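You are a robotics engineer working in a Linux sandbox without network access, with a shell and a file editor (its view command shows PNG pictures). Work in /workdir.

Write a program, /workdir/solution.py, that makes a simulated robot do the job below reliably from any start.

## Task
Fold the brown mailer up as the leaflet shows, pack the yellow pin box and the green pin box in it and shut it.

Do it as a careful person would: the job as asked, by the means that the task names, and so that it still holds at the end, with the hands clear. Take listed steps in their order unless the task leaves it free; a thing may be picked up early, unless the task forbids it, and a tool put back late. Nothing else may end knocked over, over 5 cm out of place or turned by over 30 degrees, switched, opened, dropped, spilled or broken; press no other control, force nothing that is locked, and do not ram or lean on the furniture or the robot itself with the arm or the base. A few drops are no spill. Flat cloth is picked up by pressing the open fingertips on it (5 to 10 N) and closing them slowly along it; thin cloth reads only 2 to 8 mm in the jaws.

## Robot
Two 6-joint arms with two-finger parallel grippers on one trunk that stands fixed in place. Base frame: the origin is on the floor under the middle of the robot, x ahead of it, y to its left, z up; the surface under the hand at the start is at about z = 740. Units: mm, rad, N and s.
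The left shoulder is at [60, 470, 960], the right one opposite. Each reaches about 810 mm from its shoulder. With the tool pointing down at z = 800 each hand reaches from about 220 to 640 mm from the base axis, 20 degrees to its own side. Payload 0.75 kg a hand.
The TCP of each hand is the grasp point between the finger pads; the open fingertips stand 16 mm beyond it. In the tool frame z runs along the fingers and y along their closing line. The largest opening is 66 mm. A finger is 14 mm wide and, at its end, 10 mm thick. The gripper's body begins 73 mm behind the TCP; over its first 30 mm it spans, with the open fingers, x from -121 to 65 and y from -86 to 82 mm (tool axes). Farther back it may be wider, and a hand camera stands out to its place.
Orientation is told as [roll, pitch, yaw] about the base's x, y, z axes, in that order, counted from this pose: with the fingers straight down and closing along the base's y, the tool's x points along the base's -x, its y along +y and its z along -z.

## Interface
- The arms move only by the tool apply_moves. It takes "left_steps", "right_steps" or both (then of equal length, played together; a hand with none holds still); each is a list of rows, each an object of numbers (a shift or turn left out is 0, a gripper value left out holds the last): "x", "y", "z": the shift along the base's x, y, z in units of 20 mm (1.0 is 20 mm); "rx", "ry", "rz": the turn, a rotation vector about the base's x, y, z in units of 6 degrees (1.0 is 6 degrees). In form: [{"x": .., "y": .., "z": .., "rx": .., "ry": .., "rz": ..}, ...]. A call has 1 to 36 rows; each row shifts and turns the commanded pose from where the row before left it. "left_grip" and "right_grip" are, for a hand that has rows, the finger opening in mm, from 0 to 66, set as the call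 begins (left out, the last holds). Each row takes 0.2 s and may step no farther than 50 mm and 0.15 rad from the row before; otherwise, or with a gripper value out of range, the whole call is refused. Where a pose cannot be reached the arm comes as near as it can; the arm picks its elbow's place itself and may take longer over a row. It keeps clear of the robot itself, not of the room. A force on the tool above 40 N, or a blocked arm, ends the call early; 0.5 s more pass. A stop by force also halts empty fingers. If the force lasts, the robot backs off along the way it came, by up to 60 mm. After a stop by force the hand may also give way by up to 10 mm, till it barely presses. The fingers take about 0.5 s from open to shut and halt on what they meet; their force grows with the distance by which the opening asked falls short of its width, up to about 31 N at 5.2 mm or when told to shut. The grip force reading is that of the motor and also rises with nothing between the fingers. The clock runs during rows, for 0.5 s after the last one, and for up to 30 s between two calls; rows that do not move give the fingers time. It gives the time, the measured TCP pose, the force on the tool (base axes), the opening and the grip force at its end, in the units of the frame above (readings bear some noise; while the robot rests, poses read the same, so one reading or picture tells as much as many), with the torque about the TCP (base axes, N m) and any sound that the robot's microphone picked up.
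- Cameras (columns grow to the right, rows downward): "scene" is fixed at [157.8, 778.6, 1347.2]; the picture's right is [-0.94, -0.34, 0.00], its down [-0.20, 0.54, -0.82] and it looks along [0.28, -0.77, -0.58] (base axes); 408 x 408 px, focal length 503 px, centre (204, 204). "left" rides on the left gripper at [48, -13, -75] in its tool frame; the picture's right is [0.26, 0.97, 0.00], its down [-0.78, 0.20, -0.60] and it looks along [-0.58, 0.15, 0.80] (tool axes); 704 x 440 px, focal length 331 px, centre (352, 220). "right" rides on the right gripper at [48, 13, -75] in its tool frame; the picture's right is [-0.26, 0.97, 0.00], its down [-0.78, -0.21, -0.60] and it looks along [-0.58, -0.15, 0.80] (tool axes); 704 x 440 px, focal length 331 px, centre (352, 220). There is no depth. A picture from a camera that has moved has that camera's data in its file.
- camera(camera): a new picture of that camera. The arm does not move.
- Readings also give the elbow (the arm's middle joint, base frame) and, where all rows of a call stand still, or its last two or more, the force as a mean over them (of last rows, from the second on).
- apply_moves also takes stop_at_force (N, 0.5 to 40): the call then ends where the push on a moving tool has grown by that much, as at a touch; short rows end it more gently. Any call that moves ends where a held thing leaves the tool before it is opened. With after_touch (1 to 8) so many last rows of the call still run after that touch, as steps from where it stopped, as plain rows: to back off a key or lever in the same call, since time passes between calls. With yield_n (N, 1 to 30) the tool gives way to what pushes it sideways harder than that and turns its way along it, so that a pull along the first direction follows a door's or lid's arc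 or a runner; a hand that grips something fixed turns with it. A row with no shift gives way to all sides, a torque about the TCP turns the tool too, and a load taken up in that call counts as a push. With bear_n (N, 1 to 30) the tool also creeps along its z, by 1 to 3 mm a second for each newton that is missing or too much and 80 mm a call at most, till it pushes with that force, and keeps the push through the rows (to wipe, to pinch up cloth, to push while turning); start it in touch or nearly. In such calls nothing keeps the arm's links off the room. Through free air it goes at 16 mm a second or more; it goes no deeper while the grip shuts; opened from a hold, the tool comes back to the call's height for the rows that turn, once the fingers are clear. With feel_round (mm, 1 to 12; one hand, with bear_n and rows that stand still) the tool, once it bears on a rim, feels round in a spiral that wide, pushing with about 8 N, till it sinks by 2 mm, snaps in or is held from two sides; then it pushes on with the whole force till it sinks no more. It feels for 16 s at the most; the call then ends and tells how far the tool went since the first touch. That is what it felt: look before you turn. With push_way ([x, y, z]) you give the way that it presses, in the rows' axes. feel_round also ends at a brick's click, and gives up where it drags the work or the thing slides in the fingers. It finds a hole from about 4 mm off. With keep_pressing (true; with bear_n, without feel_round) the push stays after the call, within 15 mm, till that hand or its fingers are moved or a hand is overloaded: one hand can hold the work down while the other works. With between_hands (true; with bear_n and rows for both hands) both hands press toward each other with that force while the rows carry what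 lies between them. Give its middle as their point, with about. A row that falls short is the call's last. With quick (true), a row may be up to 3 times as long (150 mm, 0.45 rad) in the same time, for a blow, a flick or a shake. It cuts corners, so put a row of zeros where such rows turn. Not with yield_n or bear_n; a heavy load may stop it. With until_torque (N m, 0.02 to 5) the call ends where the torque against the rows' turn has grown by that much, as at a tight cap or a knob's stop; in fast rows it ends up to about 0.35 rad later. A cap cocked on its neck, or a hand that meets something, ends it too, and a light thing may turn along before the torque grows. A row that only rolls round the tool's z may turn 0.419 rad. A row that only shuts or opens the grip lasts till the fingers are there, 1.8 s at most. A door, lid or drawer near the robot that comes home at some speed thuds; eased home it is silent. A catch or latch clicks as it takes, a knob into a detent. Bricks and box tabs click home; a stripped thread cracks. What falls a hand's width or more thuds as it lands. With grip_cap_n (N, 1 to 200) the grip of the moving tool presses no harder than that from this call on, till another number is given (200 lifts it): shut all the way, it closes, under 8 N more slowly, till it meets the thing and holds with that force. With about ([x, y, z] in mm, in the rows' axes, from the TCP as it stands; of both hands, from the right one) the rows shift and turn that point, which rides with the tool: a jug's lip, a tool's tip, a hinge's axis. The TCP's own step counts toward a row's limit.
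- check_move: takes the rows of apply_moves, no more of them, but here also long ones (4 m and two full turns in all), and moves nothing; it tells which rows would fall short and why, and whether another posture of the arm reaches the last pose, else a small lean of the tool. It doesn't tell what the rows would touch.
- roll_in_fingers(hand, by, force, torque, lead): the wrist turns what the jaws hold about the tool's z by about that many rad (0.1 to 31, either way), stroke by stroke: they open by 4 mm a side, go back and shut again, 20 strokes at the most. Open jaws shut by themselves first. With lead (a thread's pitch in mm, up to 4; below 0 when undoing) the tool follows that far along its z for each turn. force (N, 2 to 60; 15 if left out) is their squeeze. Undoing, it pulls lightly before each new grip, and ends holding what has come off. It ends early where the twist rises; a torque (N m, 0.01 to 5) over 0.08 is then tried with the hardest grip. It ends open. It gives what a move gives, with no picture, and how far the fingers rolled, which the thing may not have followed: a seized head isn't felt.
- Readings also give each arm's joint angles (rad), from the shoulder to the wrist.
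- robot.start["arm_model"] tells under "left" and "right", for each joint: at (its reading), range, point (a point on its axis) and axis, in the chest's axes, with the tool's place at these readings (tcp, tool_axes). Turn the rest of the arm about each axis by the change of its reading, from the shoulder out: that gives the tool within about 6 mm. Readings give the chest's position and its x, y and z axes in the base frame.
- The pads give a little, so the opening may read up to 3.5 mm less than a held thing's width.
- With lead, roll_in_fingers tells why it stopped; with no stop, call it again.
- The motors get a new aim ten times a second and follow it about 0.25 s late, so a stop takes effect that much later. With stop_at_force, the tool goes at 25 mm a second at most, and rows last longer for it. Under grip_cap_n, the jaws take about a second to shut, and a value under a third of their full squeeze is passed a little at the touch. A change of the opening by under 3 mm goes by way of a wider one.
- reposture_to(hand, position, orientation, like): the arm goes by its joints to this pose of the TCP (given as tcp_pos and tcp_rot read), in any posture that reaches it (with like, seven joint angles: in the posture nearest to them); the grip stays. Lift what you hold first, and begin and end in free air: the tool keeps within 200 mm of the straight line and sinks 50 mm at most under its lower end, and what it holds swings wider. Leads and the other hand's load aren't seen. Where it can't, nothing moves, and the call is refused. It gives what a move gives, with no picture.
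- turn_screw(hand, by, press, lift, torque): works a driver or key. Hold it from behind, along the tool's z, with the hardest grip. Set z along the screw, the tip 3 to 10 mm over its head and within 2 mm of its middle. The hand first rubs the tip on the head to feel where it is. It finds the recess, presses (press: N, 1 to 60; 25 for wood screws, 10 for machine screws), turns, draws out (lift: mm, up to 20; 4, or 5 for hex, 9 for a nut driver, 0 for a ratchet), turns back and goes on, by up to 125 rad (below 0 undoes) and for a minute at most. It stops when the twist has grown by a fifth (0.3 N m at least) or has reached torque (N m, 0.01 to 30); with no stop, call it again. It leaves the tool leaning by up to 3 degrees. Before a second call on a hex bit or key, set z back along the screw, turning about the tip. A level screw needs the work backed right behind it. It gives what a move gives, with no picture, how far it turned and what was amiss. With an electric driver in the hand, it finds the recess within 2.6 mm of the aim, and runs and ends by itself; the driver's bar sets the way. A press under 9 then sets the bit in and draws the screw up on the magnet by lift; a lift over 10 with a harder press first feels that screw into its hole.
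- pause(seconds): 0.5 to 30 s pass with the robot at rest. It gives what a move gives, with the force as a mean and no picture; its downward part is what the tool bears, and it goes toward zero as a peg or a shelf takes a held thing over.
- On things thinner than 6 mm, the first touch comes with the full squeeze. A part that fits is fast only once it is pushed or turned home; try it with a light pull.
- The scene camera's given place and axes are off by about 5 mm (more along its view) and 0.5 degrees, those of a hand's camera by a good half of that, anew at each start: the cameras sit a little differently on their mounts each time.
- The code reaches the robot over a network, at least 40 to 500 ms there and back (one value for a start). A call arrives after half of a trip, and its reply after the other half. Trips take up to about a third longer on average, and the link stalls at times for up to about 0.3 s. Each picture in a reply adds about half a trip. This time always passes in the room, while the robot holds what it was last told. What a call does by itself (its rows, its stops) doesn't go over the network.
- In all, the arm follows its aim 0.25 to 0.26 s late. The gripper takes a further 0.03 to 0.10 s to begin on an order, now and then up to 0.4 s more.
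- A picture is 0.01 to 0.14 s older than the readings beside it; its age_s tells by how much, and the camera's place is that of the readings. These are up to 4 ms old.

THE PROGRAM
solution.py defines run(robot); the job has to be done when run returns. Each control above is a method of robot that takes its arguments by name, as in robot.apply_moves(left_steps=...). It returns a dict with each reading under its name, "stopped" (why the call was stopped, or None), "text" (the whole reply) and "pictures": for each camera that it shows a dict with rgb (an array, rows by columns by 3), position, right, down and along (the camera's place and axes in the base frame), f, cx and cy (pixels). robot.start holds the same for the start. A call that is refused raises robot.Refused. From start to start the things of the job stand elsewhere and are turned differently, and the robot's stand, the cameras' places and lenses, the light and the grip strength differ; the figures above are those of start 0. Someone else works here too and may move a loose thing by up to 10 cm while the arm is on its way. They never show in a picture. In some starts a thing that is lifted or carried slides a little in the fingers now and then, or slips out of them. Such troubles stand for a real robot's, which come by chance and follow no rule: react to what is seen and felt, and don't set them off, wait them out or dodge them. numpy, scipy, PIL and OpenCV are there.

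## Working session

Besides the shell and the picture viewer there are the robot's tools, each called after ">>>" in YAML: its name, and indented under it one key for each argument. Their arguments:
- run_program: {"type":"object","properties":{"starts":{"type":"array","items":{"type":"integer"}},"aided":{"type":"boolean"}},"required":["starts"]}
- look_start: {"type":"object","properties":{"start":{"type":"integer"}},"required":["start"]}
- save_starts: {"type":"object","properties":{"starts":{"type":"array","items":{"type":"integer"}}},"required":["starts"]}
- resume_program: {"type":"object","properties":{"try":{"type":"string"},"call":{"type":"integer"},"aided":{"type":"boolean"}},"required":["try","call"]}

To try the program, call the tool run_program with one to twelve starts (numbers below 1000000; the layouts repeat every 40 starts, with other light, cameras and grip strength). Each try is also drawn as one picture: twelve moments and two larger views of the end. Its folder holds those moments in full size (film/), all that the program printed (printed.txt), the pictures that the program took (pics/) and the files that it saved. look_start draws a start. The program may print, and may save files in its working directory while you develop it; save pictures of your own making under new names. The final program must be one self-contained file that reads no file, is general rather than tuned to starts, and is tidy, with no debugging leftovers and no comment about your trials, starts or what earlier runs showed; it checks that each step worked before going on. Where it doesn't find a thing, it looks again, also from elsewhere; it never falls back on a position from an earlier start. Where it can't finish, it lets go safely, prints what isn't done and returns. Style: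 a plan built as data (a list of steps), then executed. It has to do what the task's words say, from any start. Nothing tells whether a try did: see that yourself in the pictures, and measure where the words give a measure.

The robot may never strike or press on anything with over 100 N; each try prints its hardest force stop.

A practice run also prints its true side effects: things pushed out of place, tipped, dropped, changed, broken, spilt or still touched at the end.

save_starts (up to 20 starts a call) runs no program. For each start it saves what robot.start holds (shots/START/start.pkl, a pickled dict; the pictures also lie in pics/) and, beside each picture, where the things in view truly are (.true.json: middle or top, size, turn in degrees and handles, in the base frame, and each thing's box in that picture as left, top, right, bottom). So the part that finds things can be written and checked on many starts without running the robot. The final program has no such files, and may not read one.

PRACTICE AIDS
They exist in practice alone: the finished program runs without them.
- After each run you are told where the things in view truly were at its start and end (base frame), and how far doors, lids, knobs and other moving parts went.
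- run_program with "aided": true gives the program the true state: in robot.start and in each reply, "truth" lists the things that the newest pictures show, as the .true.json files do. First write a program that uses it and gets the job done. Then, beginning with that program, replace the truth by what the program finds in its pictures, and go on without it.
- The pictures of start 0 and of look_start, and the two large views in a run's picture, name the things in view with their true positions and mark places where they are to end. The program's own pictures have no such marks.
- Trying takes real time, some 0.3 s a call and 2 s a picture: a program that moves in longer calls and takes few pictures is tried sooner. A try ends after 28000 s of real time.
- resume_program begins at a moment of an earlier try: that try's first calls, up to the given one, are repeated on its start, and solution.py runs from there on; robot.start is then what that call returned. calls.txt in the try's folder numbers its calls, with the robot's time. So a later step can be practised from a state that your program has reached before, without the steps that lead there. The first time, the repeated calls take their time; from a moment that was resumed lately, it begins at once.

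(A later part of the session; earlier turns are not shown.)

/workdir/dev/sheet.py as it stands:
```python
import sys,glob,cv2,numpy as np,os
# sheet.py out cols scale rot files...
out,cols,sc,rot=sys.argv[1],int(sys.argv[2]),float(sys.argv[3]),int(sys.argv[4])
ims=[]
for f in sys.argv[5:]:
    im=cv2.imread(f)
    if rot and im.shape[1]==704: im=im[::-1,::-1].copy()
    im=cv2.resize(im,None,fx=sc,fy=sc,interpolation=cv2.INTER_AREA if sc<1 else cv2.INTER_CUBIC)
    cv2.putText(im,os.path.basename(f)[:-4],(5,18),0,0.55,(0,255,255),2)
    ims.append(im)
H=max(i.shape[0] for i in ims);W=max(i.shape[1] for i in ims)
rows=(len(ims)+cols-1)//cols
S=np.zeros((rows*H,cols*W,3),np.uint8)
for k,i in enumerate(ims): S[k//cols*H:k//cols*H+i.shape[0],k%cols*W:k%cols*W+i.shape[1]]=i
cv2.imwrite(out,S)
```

View /workdir/runs/058_start38/film.png

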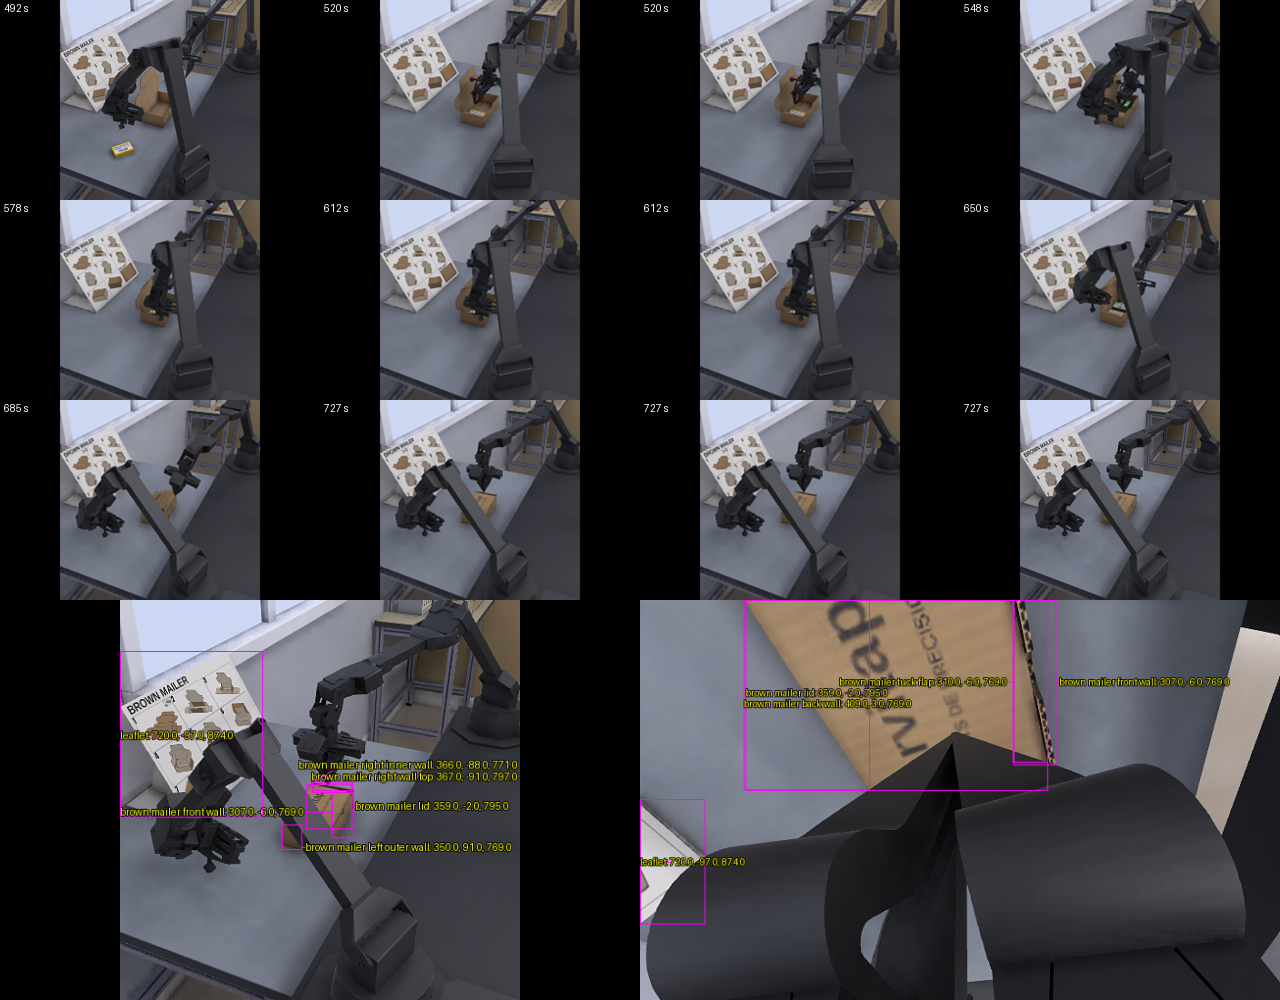

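```bash
cd /workdir && ls -ld --time-style=full-iso runs/05[4-8]* | cut -c30- && python dev/sheet.py dev/s.png 8 0.27 0 $(for i in $(seq 0 39); do echo shots/$i/pics/000_right.png; done) && python - <<'E'
import json,numpy as np
for i in range(40):
    T={}
    for c in ['scene','left','right']:
        for t in json.load(open(f'shots/{i}/pics/000_{c}.true.json'))['things']: T[t['name']]=t
    f=lambda n:'(%d,%d,%d)'%(*T[n]['centre'][:2],T[n]['yaw']) if n in T else '-'
    m=T['brown mailer']
    print(i,'M(%d,%d,%d)'%(*m['centre'][:2],(m['yaw']+180)%180-90),'Y',f('yellow pin box'),'G',f('green pin box'),'leaf',f('leaflet'),[n for n in T if 'mailer' not in n and 'pin' not in n and n!='leaflet'] or '')
E
```

```text
 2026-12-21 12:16:34.137755534 +0000 runs/054_start38
 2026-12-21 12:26:32.845755534 +0000 runs/055_start38
 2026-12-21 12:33:38.193755534 +0000 runs/056_start38
 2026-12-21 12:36:33.505755534 +0000 runs/057_start38
 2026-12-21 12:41:59.273755534 +0000 runs/058_start38
0 M(300,71,9) Y (385,315,-108) G (259,-239,-54) leaf - 
1 M(317,-20,-26) Y (271,232,172) G (450,-363,158) leaf - 
2 M(278,32,-5) Y (440,270,31) G (338,-288,113) leaf - 
3 M(325,134,-30) Y (266,378,89) G (414,-302,-163) leaf - 
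4 M(374,-205,22) Y (328,149,-120) G (532,-420,-52) leaf - 
5 M(283,-135,22) Y (443,101,-19) G (270,-427,-149) leaf - 
6 M(356,46,28) Y (253,390,169) G (404,-328,39) leaf - 
7 M(337,56,-12) Y (333,425,28) G (318,-219,-9) leaf - 
8 M(416,-185,-40) Y (396,114,-3) G (356,-481,41) leaf - 
9 M(344,20,-33) Y (304,279,-94) G (282,-373,-61) leaf - 
10 M(302,39,-18) Y (318,398,90) G (367,-286,-72) leaf - 
11 M(352,0,2) Y (477,322,151) G (354,-289,-131) leaf - 
12 M(298,23,-26) Y (494,183,72) G (426,-358,72) leaf - 
13 M(328,42,15) Y (412,229,-117) G (389,-292,26) leaf - 
14 M(411,76,51) Y (302,333,-161) G (596,-169,-3) leaf - 
15 M(309,18,22) Y (428,358,72) G (320,-367,155) leaf - 
16 M(340,-134,2) Y (364,177,137) G (401,-486,101) leaf - 
17 M(355,-75,-20) Y (539,105,-177) G (437,-357,136) leaf - 
18 M(360,20,-4) Y (376,303,-162) G (511,-268,-114) leaf - 
19 M(349,-22,7) Y (451,251,3) G (361,-338,-144) leaf - 
20 M(349,-162,-7) Y (368,169,-80) G (486,-493,-118) leaf - 
21 M(290,-56,28) Y (281,245,-64) G (356,-392,134) leaf - 
22 M(380,-181,-12) Y (381,189,-129) G (576,-444,150) leaf - 
23 M(302,27,7) Y (272,293,-148) G (377,-339,-35) leaf - 
24 M(312,-47,15) Y (348,257,-91) G (300,-374,-132) leaf - 
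25 M(384,-187,12) Y (520,78,66) G (513,-397,66) leaf - 
26 M(287,-38,21) Y (335,241,-152) G (306,-330,170) leaf - 
27 M(308,-68,14) Y (293,218,-110) G (298,-450,-105) leaf - 
28 M(321,-28,-10) Y (350,290,13) G (535,-244,-134) leaf - 
29 M(327,-52,-6) Y (390,252,-65) G (435,-332,-122) leaf - 
30 M(360,-201,1) Y (359,126,-45) G (558,-383,25) leaf - 
31 M(349,-130,5) Y (526,173,174) G (360,-459,51) leaf - 
32 M(306,-8,7) Y (402,306,-156) G (453,-224,82) leaf - 
33 M(366,-154,10) Y (546,186,77) G (492,-433,-90) leaf - 
34 M(325,-43,2) Y (302,317,8) G (406,-289,-116) leaf - 
35 M(353,-51,-35) Y (325,360,158) G (317,-284,34) leaf - 
36 M(357,-146,-29) Y (402,175,-156) G (449,-547,-147) leaf - 
37 M(370,-165,21) Y (495,203,-148) G (365,-455,8) leaf - 
38 M(343,13,-2) Y (388,283,-130) G (416,-288,139) leaf - 
39 M(330,-141,5) Y (422,122,-146) G (486,-475,-1) leaf - 
```

View /workdir/dev/s.png

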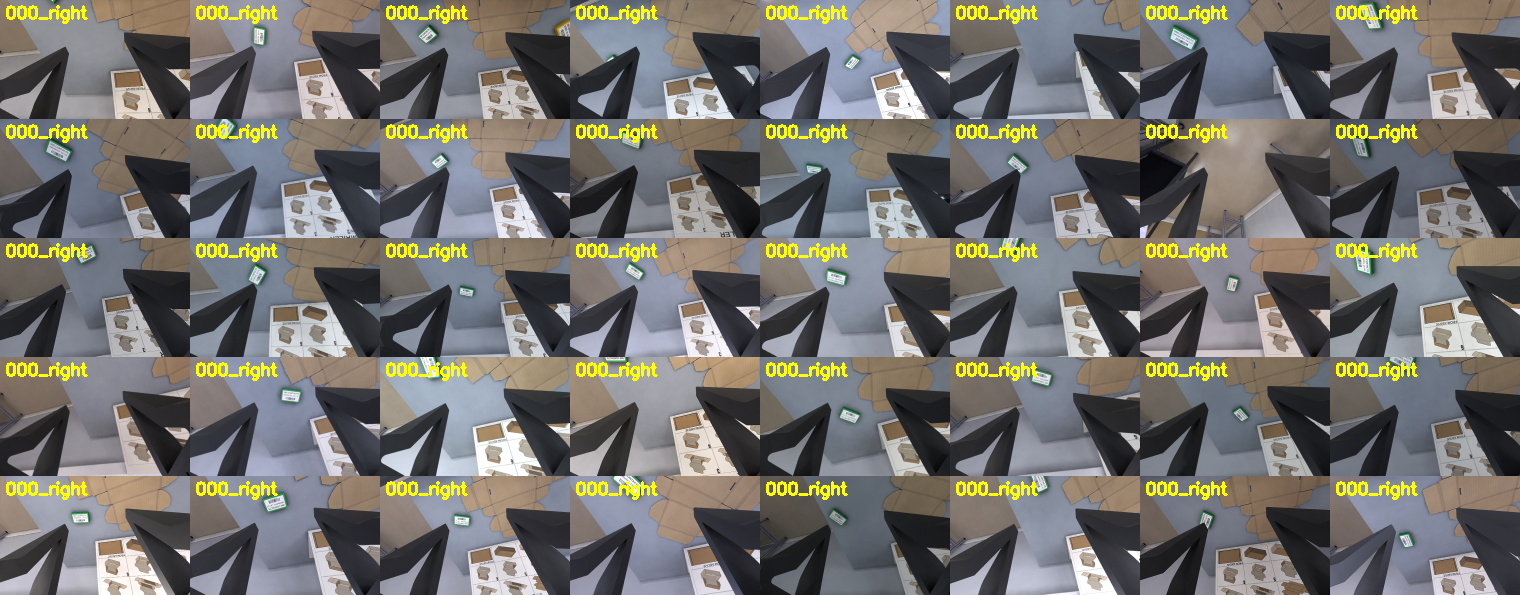

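```bash
cd /workdir && ls && ls src exp dev runs | head -150 && wc -l src/* exp/common.py dev/*.py
```

```text
dev
exp
pics
runs
shots
solution.py
src
start0
dev:
V.pkl
base.py
build.py
cal1.pkl
cal1.py
cal2.py
cal3.py
cal4.py
dry.py
fing.py
fing2.py
fing3.py
flap.py
fr.py
fr2.py
geo.py
grip_view.py
harness.py
kin.py
last.sh
layout.py
m.png
m0.png
m12.png
m24.png
m36.png
mont.py
mont2.py
ortho.png
plot.py
pre.py
reach.py
rect.py
s.png
s2.png
shape.py
sheet.py
shelf.py
stiff.py
t_cal.py
vis0.py

exp:
common.py
e1.py
e10.py
e11.py
e12.py
e13.py
e14.py
e15.py
e16.py
e17.py
e2.py
e3.py
e4.py
e5.py
e6.py
e7.py
e8.py
e9.py

runs:
002_start1
004_start0
005_start0
006_start11
006_start38
007_start38
008_start11
008_start38
009_start38
010_start38
011_start38
012_start38
013_start38
014_start38
015_start38
016_start38
017_start38
018_start38
019_start38
020_start38
021_start38
022_start38
023_start38
024_start38
025_start38
026_start38
027_start38
028_start38
029_start38
030_start38
031_start38
032_start38
033_start38
034_start38
035_start38
036_start38
037_start38
038_start38
039_start38
040_start38
041_start38
042_start38
043_start38
044_start38
045_start38
046_start38
047_start38
048_start38
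049_start38
050_start38
051_start38
052_start38
053_start38
054_start38
055_start38
056_start38
057_start38
058_start38

src:
a_kin.py
b_hands.py
c_vision.py
d_mailer.py
   234 src/a_kin.py
    91 src/b_hands.py
   208 src/c_vision.py
    52 src/d_mailer.py
   422 exp/common.py
    29 dev/base.py
    10 dev/build.py
    29 dev/cal1.py
    76 dev/cal2.py
    15 dev/cal3.py
    33 dev/cal4.py
    68 dev/dry.py
    29 dev/fing.py
    34 dev/fing2.py
    15 dev/fing3.py
    58 dev/flap.py
    25 dev/fr.py
    22 dev/fr2.py
    23 dev/geo.py
    13 dev/grip_view.py
    87 dev/harness.py
    28 dev/kin.py
    14 dev/layout.py
    16 dev/mont.py
     9 dev/mont2.py
    16 dev/plot.py
    31 dev/pre.py
    11 dev/reach.py
    17 dev/rect.py
    36 dev/shape.py
    15 dev/sheet.py
    16 dev/shelf.py
    15 dev/stiff.py
    21 dev/t_cal.py
    66 dev/vis0.py
  1884 total
```

```bash
cd /workdir && cat src/a_kin.py src/b_hands.py
```

```text
import re

import cv2
import numpy as np
from scipy import ndimage
from scipy.spatial.transform import Rotation

HANDS = ("left", "right")
SIDE = {"left": 1, "right": -1}
OTHER = {"left": "right", "right": "left"}
DOWN = np.diag([-1.0, 1.0, -1.0])   # tool axes with the fingers straight down
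TIP = np.array([0.0, 0.0, 15.0])    # middle between the fingertips' ends, in the tool frame
JOINTS = [0, 1, 3, 4, 5, 6]         # the readings list a seventh joint that never moves
UP = np.array([0.0, 0.0, 1.0])


class Trouble(Exception):
    """A step cannot be carried out, or did not work."""


# ------------------------------------------------------------------ geometry

def vec(*values):
    return np.array(values, float)


def unit(v):
    return np.asarray(v, float) / np.linalg.norm(v)


def skew(a):
    return np.array([[0, -a[2], a[1]], [a[2], 0, -a[0]], [-a[1], a[0], 0]], float)


def turn(rotvec):
    return cv2.Rodrigues(np.asarray(rotvec, float))[0]


def rotvec(rot):
    return Rotation.from_matrix(rot).as_rotvec()


def rot_x(deg):
    return turn([np.radians(deg), 0, 0])


def rot_y(deg):
    return turn([0, np.radians(deg), 0])


def rot_z(deg):
    return turn([0, 0, np.radians(deg)])


def orthonormal(m):
    u, _, v = np.linalg.svd(m)
    return u @ v


def frame(rot=None, pos=(0, 0, 0)):
    """A 4 x 4 pose."""
    t = np.eye(4)
    if rot is not None:
        t[:3, :3] = rot
    t[:3, 3] = pos
    return t


def inverse(t):
    return frame(t[:3, :3].T, -t[:3, :3].T @ t[:3, 3])


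def apply(t, points):
    return np.asarray(points, float) @ t[:3, :3].T + t[:3, 3]


def gap(a, b):
    """The shift and the rotation vector that lead from pose a to pose b."""
    return np.r_[b[:3, 3] - a[:3, 3], rotvec(b[:3, :3] @ a[:3, :3].T)]


def moved(t, step):
    return frame(turn(step[3:]) @ t[:3, :3], t[:3, 3] + step[:3])


def heading(t):
    return np.degrees(np.arctan2(t[1, 0], t[0, 0]))


def cosd(deg):
    return np.cos(np.radians(deg))


def sind(deg):
    return np.sin(np.radians(deg))


# ------------------------------------------------------------------ one arm

class Arm:
    """Kinematics of one arm, its reading errors, and the commands that cancel its friction and sag.

    All poses are those of the point between the fingertips' ends, with the tool's axes.
    """

    MASSES = ((1, 0.79, 1, 2, 0.7), (2, 0.32, 2, 4, 0.35), (3, 0.41, 2, 4, 0.85), (4, 0.72, 4, 5, 0.9))
    STIFFNESS = np.array([220, 260, 600, 55, 220, 40]) * 1000.0    # N mm per rad
    LOADED = np.array([0, 0.27, 0.4, 0, 0, 0])      # growth of each joint's friction per N m that it bears
    LOWER = np.array([-3.0, -1.75, 0.2, -3.0, -1.78, -3.0])
    UPPER = np.array([3.0, 1.18, 3.05, 3.0, 2.15, 3.0])

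    def __init__(self, start, hand):
        model = start["arm_model"][hand]
        chest = frame(np.array(start["chest axes"]).T, start["chest position"])
        self.hand = hand
        self.home = np.array(model["at"])[JOINTS]
        self.points = apply(chest, np.array(model["point"])[JOINTS])
        self.axes = np.array([unit(chest[:3, :3] @ model["axis"][j]) for j in JOINTS])
        self.tool = chest @ frame(orthonormal(np.array(model["tool_axes"]).T), model["tcp"]) @ frame(pos=TIP)
        self.offset = np.zeros(6)       # true minus read joint angles
        self.mount = np.eye(4)          # correction of the hand camera's pose in the tool frame
        self.read(start)
        self.goal = self.q.copy()       # where the joints were last meant to be
        self.aim = self.forward(self.q)[0]      # the sum of all rows sent so far
        self.slip = np.zeros(6)         # which way each joint's friction is loaded, -1 to 1
        self.push = np.zeros(3)         # the force that the fingertips are to put on what they touch
        # Servo model, learnt on the way: offset of the aim (6), friction band (6), sag per N m (6).
        self.servo = np.r_[0, 0, 9, np.radians([-0.85 * SIDE[hand], -0.7, 0]),
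                           np.radians([0.12, 0.44, 0.24, 0.22, 0.25, 0.15]), np.radians([0, 0.2, 0.07, 0.3, 0.6, 0])]
        self.aim_doubt = np.r_[3, 3, 5, np.radians([0.5, 0.5, 0.3])] ** 2
        self.servo_cov = np.diag(np.r_[self.aim_doubt, np.radians([0.04, 0.09, 0.07, 0.06, 0.06, 0.06]) ** 2,
                                       np.radians([0, 0.05, 0.05, 0.3, 0.3, 0]) ** 2])

    def forward(self, q):
        """Pose, Jacobian and the joints' places for joint angles q."""
        rot, pos = np.eye(3), np.zeros(3)
        points, axes = np.empty((6, 3)), np.empty((6, 3))
        for j in range(6):
            points[j], axes[j] = rot @ self.points[j] + pos, rot @ self.axes[j]
            rot = rot @ turn(self.axes[j] * (q[j] - self.home[j]))
            pos = points[j] - rot @ self.points[j]
        pose = frame(rot, pos) @ self.tool
        return pose, np.vstack([np.cross(axes, pose[:3, 3] - points).T, axes.T]), points

    def solve(self, pose, seed):
        """Joint angles near the seed that give the pose, or None."""
        q = np.array(seed, float)
        for _ in range(40):
            now, jac, _ = self.forward(q)
            error = gap(now, pose)
            if abs(error[:3]).max() < 0.05 and abs(error[3:]).max() < 3e-4:
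                return q
            step = np.linalg.lstsq(jac, error, rcond=None)[0]
            q += step * min(1.0, 0.35 / abs(step).max())
        return None

    def joints_for(self, pose, seed):
        """The readings at which the hand truly has this pose, or None if it is out of reach."""
        q = self.solve(pose, seed + self.offset)
        if q is None or (q - self.offset < self.LOWER).any() or (q - self.offset > self.UPPER).any():
            return None
        return q - self.offset

    def read(self, reply):
        rot = Rotation.from_euler("xyz", reply[self.hand + "_tcp_rot"]).as_matrix() @ DOWN
        self.read_pose = frame(rot, reply[self.hand + "_tcp_pos"]) @ frame(pos=TIP)
        coarse = np.array(reply[self.hand + "_joint angles"])[JOINTS]
        fine = self.solve(self.read_pose, coarse)
        self.q = coarse if fine is None else fine
        self.opening = reply[self.hand + "_grip_width"]

    @property
    def pose(self):
        """Where the hand truly is."""
        return self.forward(self.q + self.offset)[0]

    @property
    def goal_pose(self):
        return self.forward(self.goal + self.offset)[0]

    def _loads(self, q):
        """Pose, Jacobian, the arm's weight on each joint (N m) and the factor by which its friction has grown."""
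        pose, jac, points = self.forward(q)
        load = np.zeros(6)
        for link, mass, a, b, share in self.MASSES:
            arms = points[a] + share * (points[b] - points[a]) - points[:link + 1]
            load[:link + 1] += (np.cross(arms, [0, 0, -0.00981 * mass]) * jac[3:, :link + 1].T).sum(1)
        return pose, jac, load, 1 + self.LOADED * abs(load - self.push @ jac[:3] / 1000)

    def _lead_terms(self, q):
        """How far the aim must lead the joints at q, as a linear map of the servo model."""
        pose, jac, load, friction = self._loads(q)
        carried = np.eye(6)
        carried[3:, 3:] = pose[:3, :3] @ self.tool[:3, :3].T
        return pose, np.c_[-carried, jac * self.slip * friction, -jac * load], jac

    def rows_for(self, path):
        """Rows that take the joints along the path."""
        rows = []
        tcp = frame(pos=-TIP)
        for q in path:
            self.slip = np.clip(self.slip + (q - self.goal) / 0.0006, -1, 1)
            self.goal = q
            pose, terms, jac = self._lead_terms(q)
            aim = moved(pose, terms @ self.servo + jac @ (self.push @ jac[:3] / self.STIFFNESS))
            step = gap(self.aim @ tcp, aim @ tcp)
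            step *= min(1.0, 49 / max(np.linalg.norm(step[:3]), 1e-9), 0.148 / max(np.linalg.norm(step[3:]), 1e-9))
            self.aim = moved(self.aim @ tcp, step) @ frame(pos=TIP)
            rows.append(dict(zip(("x", "y", "z", "rx", "ry", "rz"),
                                 map(float, np.r_[step[:3] / 20, np.degrees(step[3:]) / 6]))))
        return rows

    def learn(self, before):
        """Update the servo model after a move through free air."""
        pose, terms, jac = self._lead_terms(self.q)
        sliding = (self.q - before) * self.slip > 0.002
        self.servo_cov[:6, :6] += np.diag(self.aim_doubt) * 0.01
        noise = np.diag(np.r_[0.8, 0.8, 0.8, 0.003, 0.003, 0.003] ** 2)
        doubt = terms[:, 6:12] * self.servo[6:12] * np.where(sliding, 0.2, 1.2)
        noise += doubt @ doubt.T
        surprise, spread = gap(pose, self.aim) - terms @ self.servo, terms @ self.servo_cov @ terms.T + noise
        spread *= max(1.0, surprise @ np.linalg.solve(spread, surprise) / 12)
        gain = self.servo_cov @ terms.T @ np.linalg.inv(spread)
        self.servo += gain @ surprise
        self.servo_cov -= gain @ terms @ self.servo_cov

    def lose_aim(self):
        """The controller has set its aim so that the arm stays where it stands."""
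        self.goal, self.slip = self.q.copy(), np.zeros(6)
        self.servo[:6] = 0
        pose, terms, _ = self._lead_terms(self.q)
        self.aim = moved(pose, 0.85 * terms @ self.servo)
        self.servo_cov[:6], self.servo_cov[:, :6] = 0, 0
        self.servo_cov[:6, :6] = np.diag(self.aim_doubt) * 20


# ------------------------------------------------------------------ both hands

class Hands:
    """Moves the two hands along paths of true poses and takes pictures."""

    def __init__(self, robot):
        self.robot = robot
        self.arms = {hand: Arm(robot.start, hand) for hand in HANDS}
        self.reply = robot.start
        self.clicks = 0

    def _call(self, **arguments):
        """Send rows and take in the reply. Returns why the call was stopped, if it was."""
        self.reply = self.robot.apply_moves(**arguments)
        self.clicks += str(self.reply.get("heard", "")).count("click")
        short = [key for key in self.reply if "out of reach" in key]
        stopped = self.reply["stopped"] or (short[0] if short else "")
        for hand, arm in self.arms.items():
            arm.read(self.reply)
            if stopped and ("left the tool" not in stopped or hand + "_steps" in arguments):
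                arm.lose_aim()
        return stopped

    def _send(self, paths, free, **options):
        before = {hand: self.arms[hand].q for hand in paths}
        stopped = self._call(**{hand + "_steps": self.arms[hand].rows_for(path) for hand, path in paths.items()},
                             **options)
        if "left the tool" in stopped:      # card sliding between the fingers counts as that
            row = int(re.search(r"row (\d+)", stopped)[1])
            self._send({hand: path[row - 1:] for hand, path in paths.items()}, free, **options)
        elif stopped:
            raise Trouble("a move was stopped: " + stopped)
        else:
            for hand in set(free) & set(paths):
                self.arms[hand].learn(before[hand])

    def trace(self, ways, step, seeds=None):
        """Joint paths, of equal length, along straight pieces through each hand's poses."""
        paths = {hand: [] for hand in ways}
        seeds = dict(seeds or {hand: self.arms[hand].goal for hand in ways})
        last = {hand: self.arms[hand].forward(seeds[hand] + self.arms[hand].offset)[0] for hand in ways}
        for k in range(max(map(len, ways.values()))):
            gaps = {hand: gap(last[hand], way[min(k, len(way) - 1)]) for hand, way in ways.items()}
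            count = max(max(np.linalg.norm(g[:3]) / step, np.linalg.norm(g[3:]) / min(0.11, 0.015 * step))
                        for g in gaps.values())
            count = max(1, int(np.ceil(count - 0.05)))
            for hand, g in gaps.items():
                for share in np.arange(1, count + 1) / count:
                    q = self.arms[hand].joints_for(moved(last[hand], g * share), seeds[hand])
                    if q is None or abs(q - seeds[hand]).max() > 0.7:
                        raise Trouble("the %s hand cannot reach a place that it needs" % hand)
                    paths[hand].append(q)
                    seeds[hand] = q
                last[hand] = moved(last[hand], g)
        return paths

    def play(self, paths, free=(), grips=None, **options):
        options.update({hand + "_grip": float(width) for hand, width in (grips or {}).items()})
        length = len(next(iter(paths.values())))
        calls = -(-length // 36)
        for k in range(calls):
            part = slice(k * length // calls, (k + 1) * length // calls)
            self._send({hand: path[part] for hand, path in paths.items()}, free, **options)

    def move(self, ways, step=25, touching=(), push=None, grips=None, settle=None, **options):
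        """Move each hand through its poses, step mm a row. Hands that are touching something keep their push."""
        ways = {hand: way if isinstance(way, list) else [way] for hand, way in ways.items()}
        push = push or {}
        free = [hand for hand in ways if hand not in touching and hand not in push]
        for hand in ways:
            self.arms[hand].push = np.array(push.get(hand, (0, 0, 0)), float)
            if hand not in touching:
                self.arms[hand].goal = self.arms[hand].q.copy()
        self.play(self.trace(ways, step), free, grips, **options)
        for _ in range(3 if settle else 0):
            off = [hand for hand in free if np.linalg.norm(gap(self.arms[hand].pose, ways[hand][-1])[:3]) > settle]
            if not off:
                break
            self.move({hand: ways[hand][-1] for hand in off}, step=2)

    def grip(self, grips, **options):
        """Set the openings while the hands stand still."""
        for hand, width in grips.items():
            options.update({hand + "_steps": [{"x": 0.0}], hand + "_grip": float(width)})
        if "left the tool" in self._call(**options):
            self._call(**options)

    def look(self, name):
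        return View(self.robot.camera(camera=name)["pictures"][name], self.arms.get(name))
```

```bash
cd /workdir && cat src/c_vision.py src/d_mailer.py
```

```text
# ------------------------------------------------------------------ pictures

class View:
    """One picture, with what is needed to project into it."""

    def __init__(self, picture, arm=None):
        self.rgb = np.asarray(picture["rgb"])
        self.focal = picture["f"]
        self.centre = vec(picture["cx"] - 0.5, picture["cy"] - 0.5)
        axes = np.stack([picture["right"], picture["down"], picture["along"]], 1)
        self.given = frame(orthonormal(axes), picture["position"])
        self.arm = arm
        if arm:
            self.q, self.opening = arm.q.copy(), arm.opening
            self.on_tool = inverse(arm.read_pose) @ self.given
        smooth = cv2.GaussianBlur(self.rgb.astype(np.float32), (0, 0), 0.7)
        self.light = smooth.mean(2)
        self.warm = smooth[..., 0] - smooth[..., 2]

    @property
    def pose(self):
        """The camera's pose by the calibration as it stands."""
        if not self.arm:
            return self.given
        return self.arm.forward(self.q + self.arm.offset)[0] @ self.on_tool @ self.arm.mount

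    def project(self, points):
        """Pixels of points given in the camera's frame."""
        return points[..., :2] / np.maximum(points[..., 2:], 1.0) * self.focal + self.centre

    def sample(self, image, pixels, outside=np.nan, order=1):
        return ndimage.map_coordinates(image, [pixels[..., 1], pixels[..., 0]], order=order, cval=outside)

    def own_fingers(self):
        """Mask of the pixels that the camera's own hand may cover."""
        mask = np.zeros(self.light.shape, np.uint8)
        to_camera = inverse(self.on_tool @ self.arm.mount)
        for side in (1, -1):
            pixels = self.project(apply(to_camera, finger_corners(side, self.opening, 58)))
            cv2.fillConvexPoly(mask, cv2.convexHull(np.clip(pixels, -5000, 5000).astype(np.int32)), 1)
        return cv2.dilate(mask, np.ones((21, 21), np.uint8)).astype(np.float32)


def finger_corners(side, opening, length):
    """Corners of a finger's last stretch, a tapering wedge, in the fingertip frame."""
    return np.array([[x, side * (opening / 2 + y), 1 - s] for s in (0, length)
                     for x in (-2 - 0.42 * s, 8 + 0.18 * s) for y in (0.138 * s, 1.7 + 0.5 * s)])


def find_edges(view, image, points, along, outward, reach, blocked=None, least=1.5):
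    """Look for a fall of the image's value across model edges, given in the camera's frame.

    Returns which samples found one, the pixels found and the edges' normals in the picture.
    """
    pixels = view.project(points)
    tangent = view.project(points + 0.1 * along) - pixels
    normal = np.c_[-tangent[:, 1], tangent[:, 0]] / (np.linalg.norm(tangent, axis=1)[:, None] + 1e-9)
    normal *= np.sign(((view.project(points + 0.1 * outward) - pixels) * normal).sum(1))[:, None]
    span = np.arange(-reach - 2, reach + 2.01, 0.5)
    line = pixels[:, None] + normal[:, None] * span[None, :, None]
    fall = -ndimage.gaussian_filter1d(view.sample(image, line), 2, axis=1, order=1, mode="nearest", truncate=2.5)
    if blocked is not None:
        fall[view.sample(blocked, line, 1, 0) > 0] = np.nan
    rows, middle = np.arange(len(points)), len(span) // 2
    best = np.nan_to_num(fall[:, 3:-3], nan=-1e9).argmax(1) + 3
    before, peak, after = fall[rows, best - 1], fall[rows, best], fall[rows, best + 1]
    seen = np.isfinite(fall[:, middle]) & (points[:, 2] > 15)
    found = seen & (peak > least) & (peak >= before) & (peak >= after)
    shift = span[best] + np.nan_to_num(0.25 * (before - after) / np.minimum(before - 2 * peak + after, -1e-6))
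    return seen, found, pixels + normal * shift[:, None], normal


def edge_terms(view, points, targets, normal):
    """Pixel errors of edge points, and how they change with a small move of the camera in its own frame."""
    error = ((targets - view.project(points)) * normal).sum(1)
    depth = np.maximum(points[:, 2:], 1.0)
    pull = view.focal / depth * np.c_[normal, -(normal * points[:, :2]).sum(1, keepdims=True) / depth]
    return error, np.c_[-pull, np.cross(pull, points)]


def nudged(pose, step):
    return pose @ frame(turn(step[3:]), step[:3])


# ------------------------------------------------------------------ the flat blank

CARD = 3.0
# Left half of the blank's outline. The mailer's frame lies on the table under the middle of the base,
# with x toward the lid and y to the left.
HALF_OUTLINE = np.array([
    (-106.3, 10), (-106.3, 89.8), (-104.3, 89.8), (-103, 112), (-88.3, 137.2), (-56, 137.2), (-53, 134), (-53, 93),
    (-51.5, 93), (-51.5, 148.2), (-48.9, 148.2), (-45.8, 208.1), (-8, 208.1), (-8, 210.5), (8, 210.5), (8, 208.1),
    (45.8, 208.1), (48.9, 148.2), (51.5, 148.2), (51.5, 93), (53, 93), (53, 134), (56, 137.2), (88.3, 137.2),
    (103, 112), (104.3, 89.8), (106.6, 89.8), (106.6, 82.7), (110, 82.7), (111.5, 89), (116.8, 100.7), (129, 112.9),
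    (141.5, 122.1), (151.7, 128.1), (184.2, 128.1), (200.1, 82.8), (206, 82.8), (206, 77.5), (236, 77.6),
    (244.8, 75), (251.6, 69), (255.8, 60.4), (255.8, 0)])
OUTLINE = np.vstack([HALF_OUTLINE, (HALF_OUTLINE * [1, -1])[-2::-1]])


def outline_samples():
    """Points on the blank's free edges, with their outward normals."""
    points, normals = [], []
    for a, b in zip(OUTLINE, OUTLINE[1:]):
        length = np.linalg.norm(b - a)
        slit = 50 < abs(a[0]) < 54 and a[0] == b[0]
        if length > 6 and not slit:
            for s in np.arange(2, length - 1.9, 3):
                points.append(a + (b - a) * s / length)
                normals.append([(a[1] - b[1]) / length, (b[0] - a[0]) / length])
    return np.array(points), np.array(normals)


def fit_blank(view, camera, reaches):
    """Refine the camera's pose in the mailer's frame on the flat blank's outline.

    Returns the pose, its information matrix, and how many of the edge samples in view agree with it.
    """
    flat, normals = outline_samples()
    zero = np.zeros(len(flat))
    blocked = view.own_fingers()
    for reach in reaches:
        facing = ((camera[:2, 3] - flat) * normals).sum(1) > 0
        model = np.c_[flat, np.where(facing, 0, CARD)]
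        rot = camera[:3, :3]
        seen, found, targets, normal = find_edges(
            view, view.warm, apply(inverse(camera), model), np.c_[normals[:, 1], -normals[:, 0], zero] @ rot,
            np.c_[normals, zero] @ rot, reach, blocked)
        if found.sum() < 30:
            return camera, np.zeros((6, 6)), 0, seen.sum()
        scale = max(reach / 6, 0.5)
        damping = np.diag([1e-2] * 3 + [1e3] * 3) * (4 * scale ** 2 if reach > 8 else 0.01)
        for _ in range(4):
            error, jac = edge_terms(view, apply(inverse(camera), model[found]), targets[found], normal[found])
            weight = 1 / (1 + (error / scale) ** 2)
            info = jac.T @ (jac * weight[:, None])
            camera = nudged(camera, np.linalg.solve(info + damping, jac.T @ (weight * error)))
    return camera, info / 9, int((abs(error) < 1.2).sum()), seen.sum()


def fit_fingers(views):
    """Where the hand camera is in the fingertip frame, from the fingers' outline: pose and information matrix."""
    view = views[0]
    light = np.minimum(np.max([v.light for v in views], 0), 110)
    points, along, outward = [], [], []
    for side in (1, -1):
        y = side * view.opening / 2
        for first, way, spots, out in (
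                ((-2, y, 1), (1, 0, 0), np.arange(2, 8.1, 0.5), (0, 0, 1)),
                ((-2, y, 1), (-0.42, side * 0.138, -1), np.arange(2, 15), (-1, 0, 0)),
                ((8, y + side * 1.7, 1), (0.176, side * 0.54, -1), np.arange(2, 15), (1, 0, 0))):
            points += [np.add(first, np.multiply(way, s)) for s in spots]
            along += [way] * len(spots)
            outward += [out] * len(spots)
    points, along, outward = np.array(points), np.array(along, float), np.array(outward, float)
    camera = view.on_tool
    for reach in (22, 14, 8, 4, 3):
        rot = camera[:3, :3]
        _, found, targets, normal = find_edges(view, -light, apply(inverse(camera), points), along @ rot,
                                               outward @ rot, reach)
        for _ in range(4):
            error, jac = edge_terms(view, apply(inverse(camera), points[found]), targets[found], normal[found])
            weight = 1 / (1 + (error / max(reach / 4, 0.7)) ** 2)
            info = jac.T @ (jac * weight[:, None])
            step = np.linalg.solve(info[:3, :3] + 0.01 * np.eye(3), (jac.T @ (weight * error))[:3])
            camera = nudged(camera, np.r_[step, 0, 0, 0])
    good = (abs(error) < 1.5).sum() > 0.7 * len(points)
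    return camera, info / 30 * good


def calibrate(arms, blank, sightings, fingers):
    """Solve for both arms' joint offsets and camera mounts and the blank's pose; returns that pose.

    sightings: (view, camera pose in the mailer's frame, information); fingers: per hand, fit_fingers' result.
    """
    spread = np.r_[np.tile(np.r_[0.04, 0.004, 0.004, 0.07, 0.05, 0.07, 2.5, 2.5, 2.5, 0.006, 0.006, 0.006], 2),
                   100, 100, 3, 1]
    x = np.r_[np.zeros(24), 0, 0, 0, 0]
    for k, hand in enumerate(HANDS):
        x[12 * k:12 * k + 12] = np.r_[arms[hand].offset, gap(np.eye(4), arms[hand].mount)]
    floor = np.diag([0.4] * 3 + [0.0015] * 3) ** 2
    for round_ in range(7):
        lhs, rhs = np.diag(spread ** -2), -x / spread ** 2
        place = moved(blank, np.r_[x[24:27], 0, 0, x[27]])
        for k, hand in enumerate(HANDS):
            arms[hand].offset = x[12 * k:12 * k + 6].copy()
            arms[hand].mount = nudged(np.eye(4), x[12 * k + 6:12 * k + 12])
        for view, camera, info in sightings:
            k = 12 * HANDS.index(view.arm.hand)
            pose, (tip, arm_jac, _) = view.pose, view.arm.forward(view.q + view.arm.offset)
            to_camera = np.kron(np.eye(2), pose[:3, :3].T)
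            lever = np.eye(6)
            lever[:3, 3:] = -skew(pose[:3, 3] - tip[:3, 3])
            jac = np.zeros((6, 28))
            jac[:, k:k + 6], jac[:, k + 6:k + 12] = to_camera @ lever @ arm_jac, np.eye(6)
            jac[:, 24:] = -to_camera @ np.c_[np.eye(6)[:, :3], np.r_[np.cross(UP, pose[:3, 3] - place[:3, 3]), UP]]
            error = to_camera @ gap(pose, place @ camera)
            weight = np.linalg.inv(np.linalg.inv(info) + floor)
            if round_ > 2:
                weight /= 1 + error @ weight @ error / 30
            lhs, rhs = lhs + jac.T @ weight @ jac, rhs + jac.T @ weight @ error
        for hand, (view, camera, info) in fingers.items():
            part = slice(12 * HANDS.index(hand) + 6, 12 * HANDS.index(hand) + 12)
            lhs[part, part] += info
            rhs[part] += info @ gap(np.eye(4), inverse(view.on_tool @ arms[hand].mount) @ camera)
        x += np.linalg.solve(lhs, rhs)
    return place


# ------------------------------------------------------------------ the mailer as a jointed model

def crease_table():
    """Each panel's parent, and a point on its crease and the crease's direction in the flat blank."""
    table = {"front wall": ("base", (-51.5, 0), (0, 1)), "back wall": ("base", (51.5, 0), (0, -1)),
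             "lid": ("back wall", (106.3, 0), (0, -1)), "tuck flap": ("lid", (206.1, 0), (0, -1))}
    for hand, side in SIDE.items():
        for name, parent, y in (("front ear", "front wall", 89.8), ("back ear", "back wall", 89.8),
                                ("lid wing", "lid", 82.0), ("outer wall", "base", 93.2),
                                ("wall top", hand + " outer wall", 148.2), ("inner wall", hand + " wall top", 155.2)):
            table[hand + " " + name] = (parent, (0, side * y), (side, 0))
    return table


CREASES = crease_table()


def panel_pose(name, angles):
    """Takes points of the flat blank to where this panel has them, in the mailer's frame."""
    if name == "base":
        return np.eye(4)
    parent, point, axis = CREASES[name]
    rot = turn(np.radians(angles.get(name, 0.0)) * vec(*axis, 0))
    point = vec(*point, CARD / 2)
    return panel_pose(parent, angles) @ frame(rot, point - rot @ point)


def panel_table():
    """Each panel's corners in the flat blank."""
    def mirrored(half):
        return half + [(x, -y) for x, y in half[::-1]]

    table = {"base": mirrored([(-51.5, 93.2), (51.5, 93.2)]),
             "front wall": mirrored([(-106.3, 89.8), (-51.5, 89.8)]),
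             "back wall": mirrored([(51.5, 89.8), (106.3, 89.8)]),
             "lid": mirrored([(106.3, 82), (206.1, 82)]),
             "tuck flap": mirrored([(206.1, 77.5), (236, 77.5), (244.8, 75), (251.6, 69), (255.8, 60.4)])}
    ear = [(53, 89.8), (53, 134), (56, 137.2), (88.3, 137.2), (103, 112), (104.3, 89.8)]
    sided = {"back ear": ear, "front ear": [(-x, y) for x, y in ear[::-1]],
             "lid wing": [(110, 82), (116.8, 100.7), (129, 112.9), (151.7, 128.1), (184.2, 128.1), (200.1, 82)],
             "outer wall": [(-51.5, 93.2), (-51.5, 148.2), (51.5, 148.2), (51.5, 93.2)],
             "wall top": [(-48.9, 148.2), (-48.6, 155.2), (48.6, 155.2), (48.9, 148.2)],
             "inner wall": [(-48.6, 155.2), (-45.8, 208.1), (45.8, 208.1), (48.6, 155.2)]}
    for name, corners in sided.items():
        table["left " + name] = corners
        table["right " + name] = [(x, -y) for x, y in corners[::-1]]
    return {name: np.array(corners, float) for name, corners in table.items()}


PANELS = panel_table()
```

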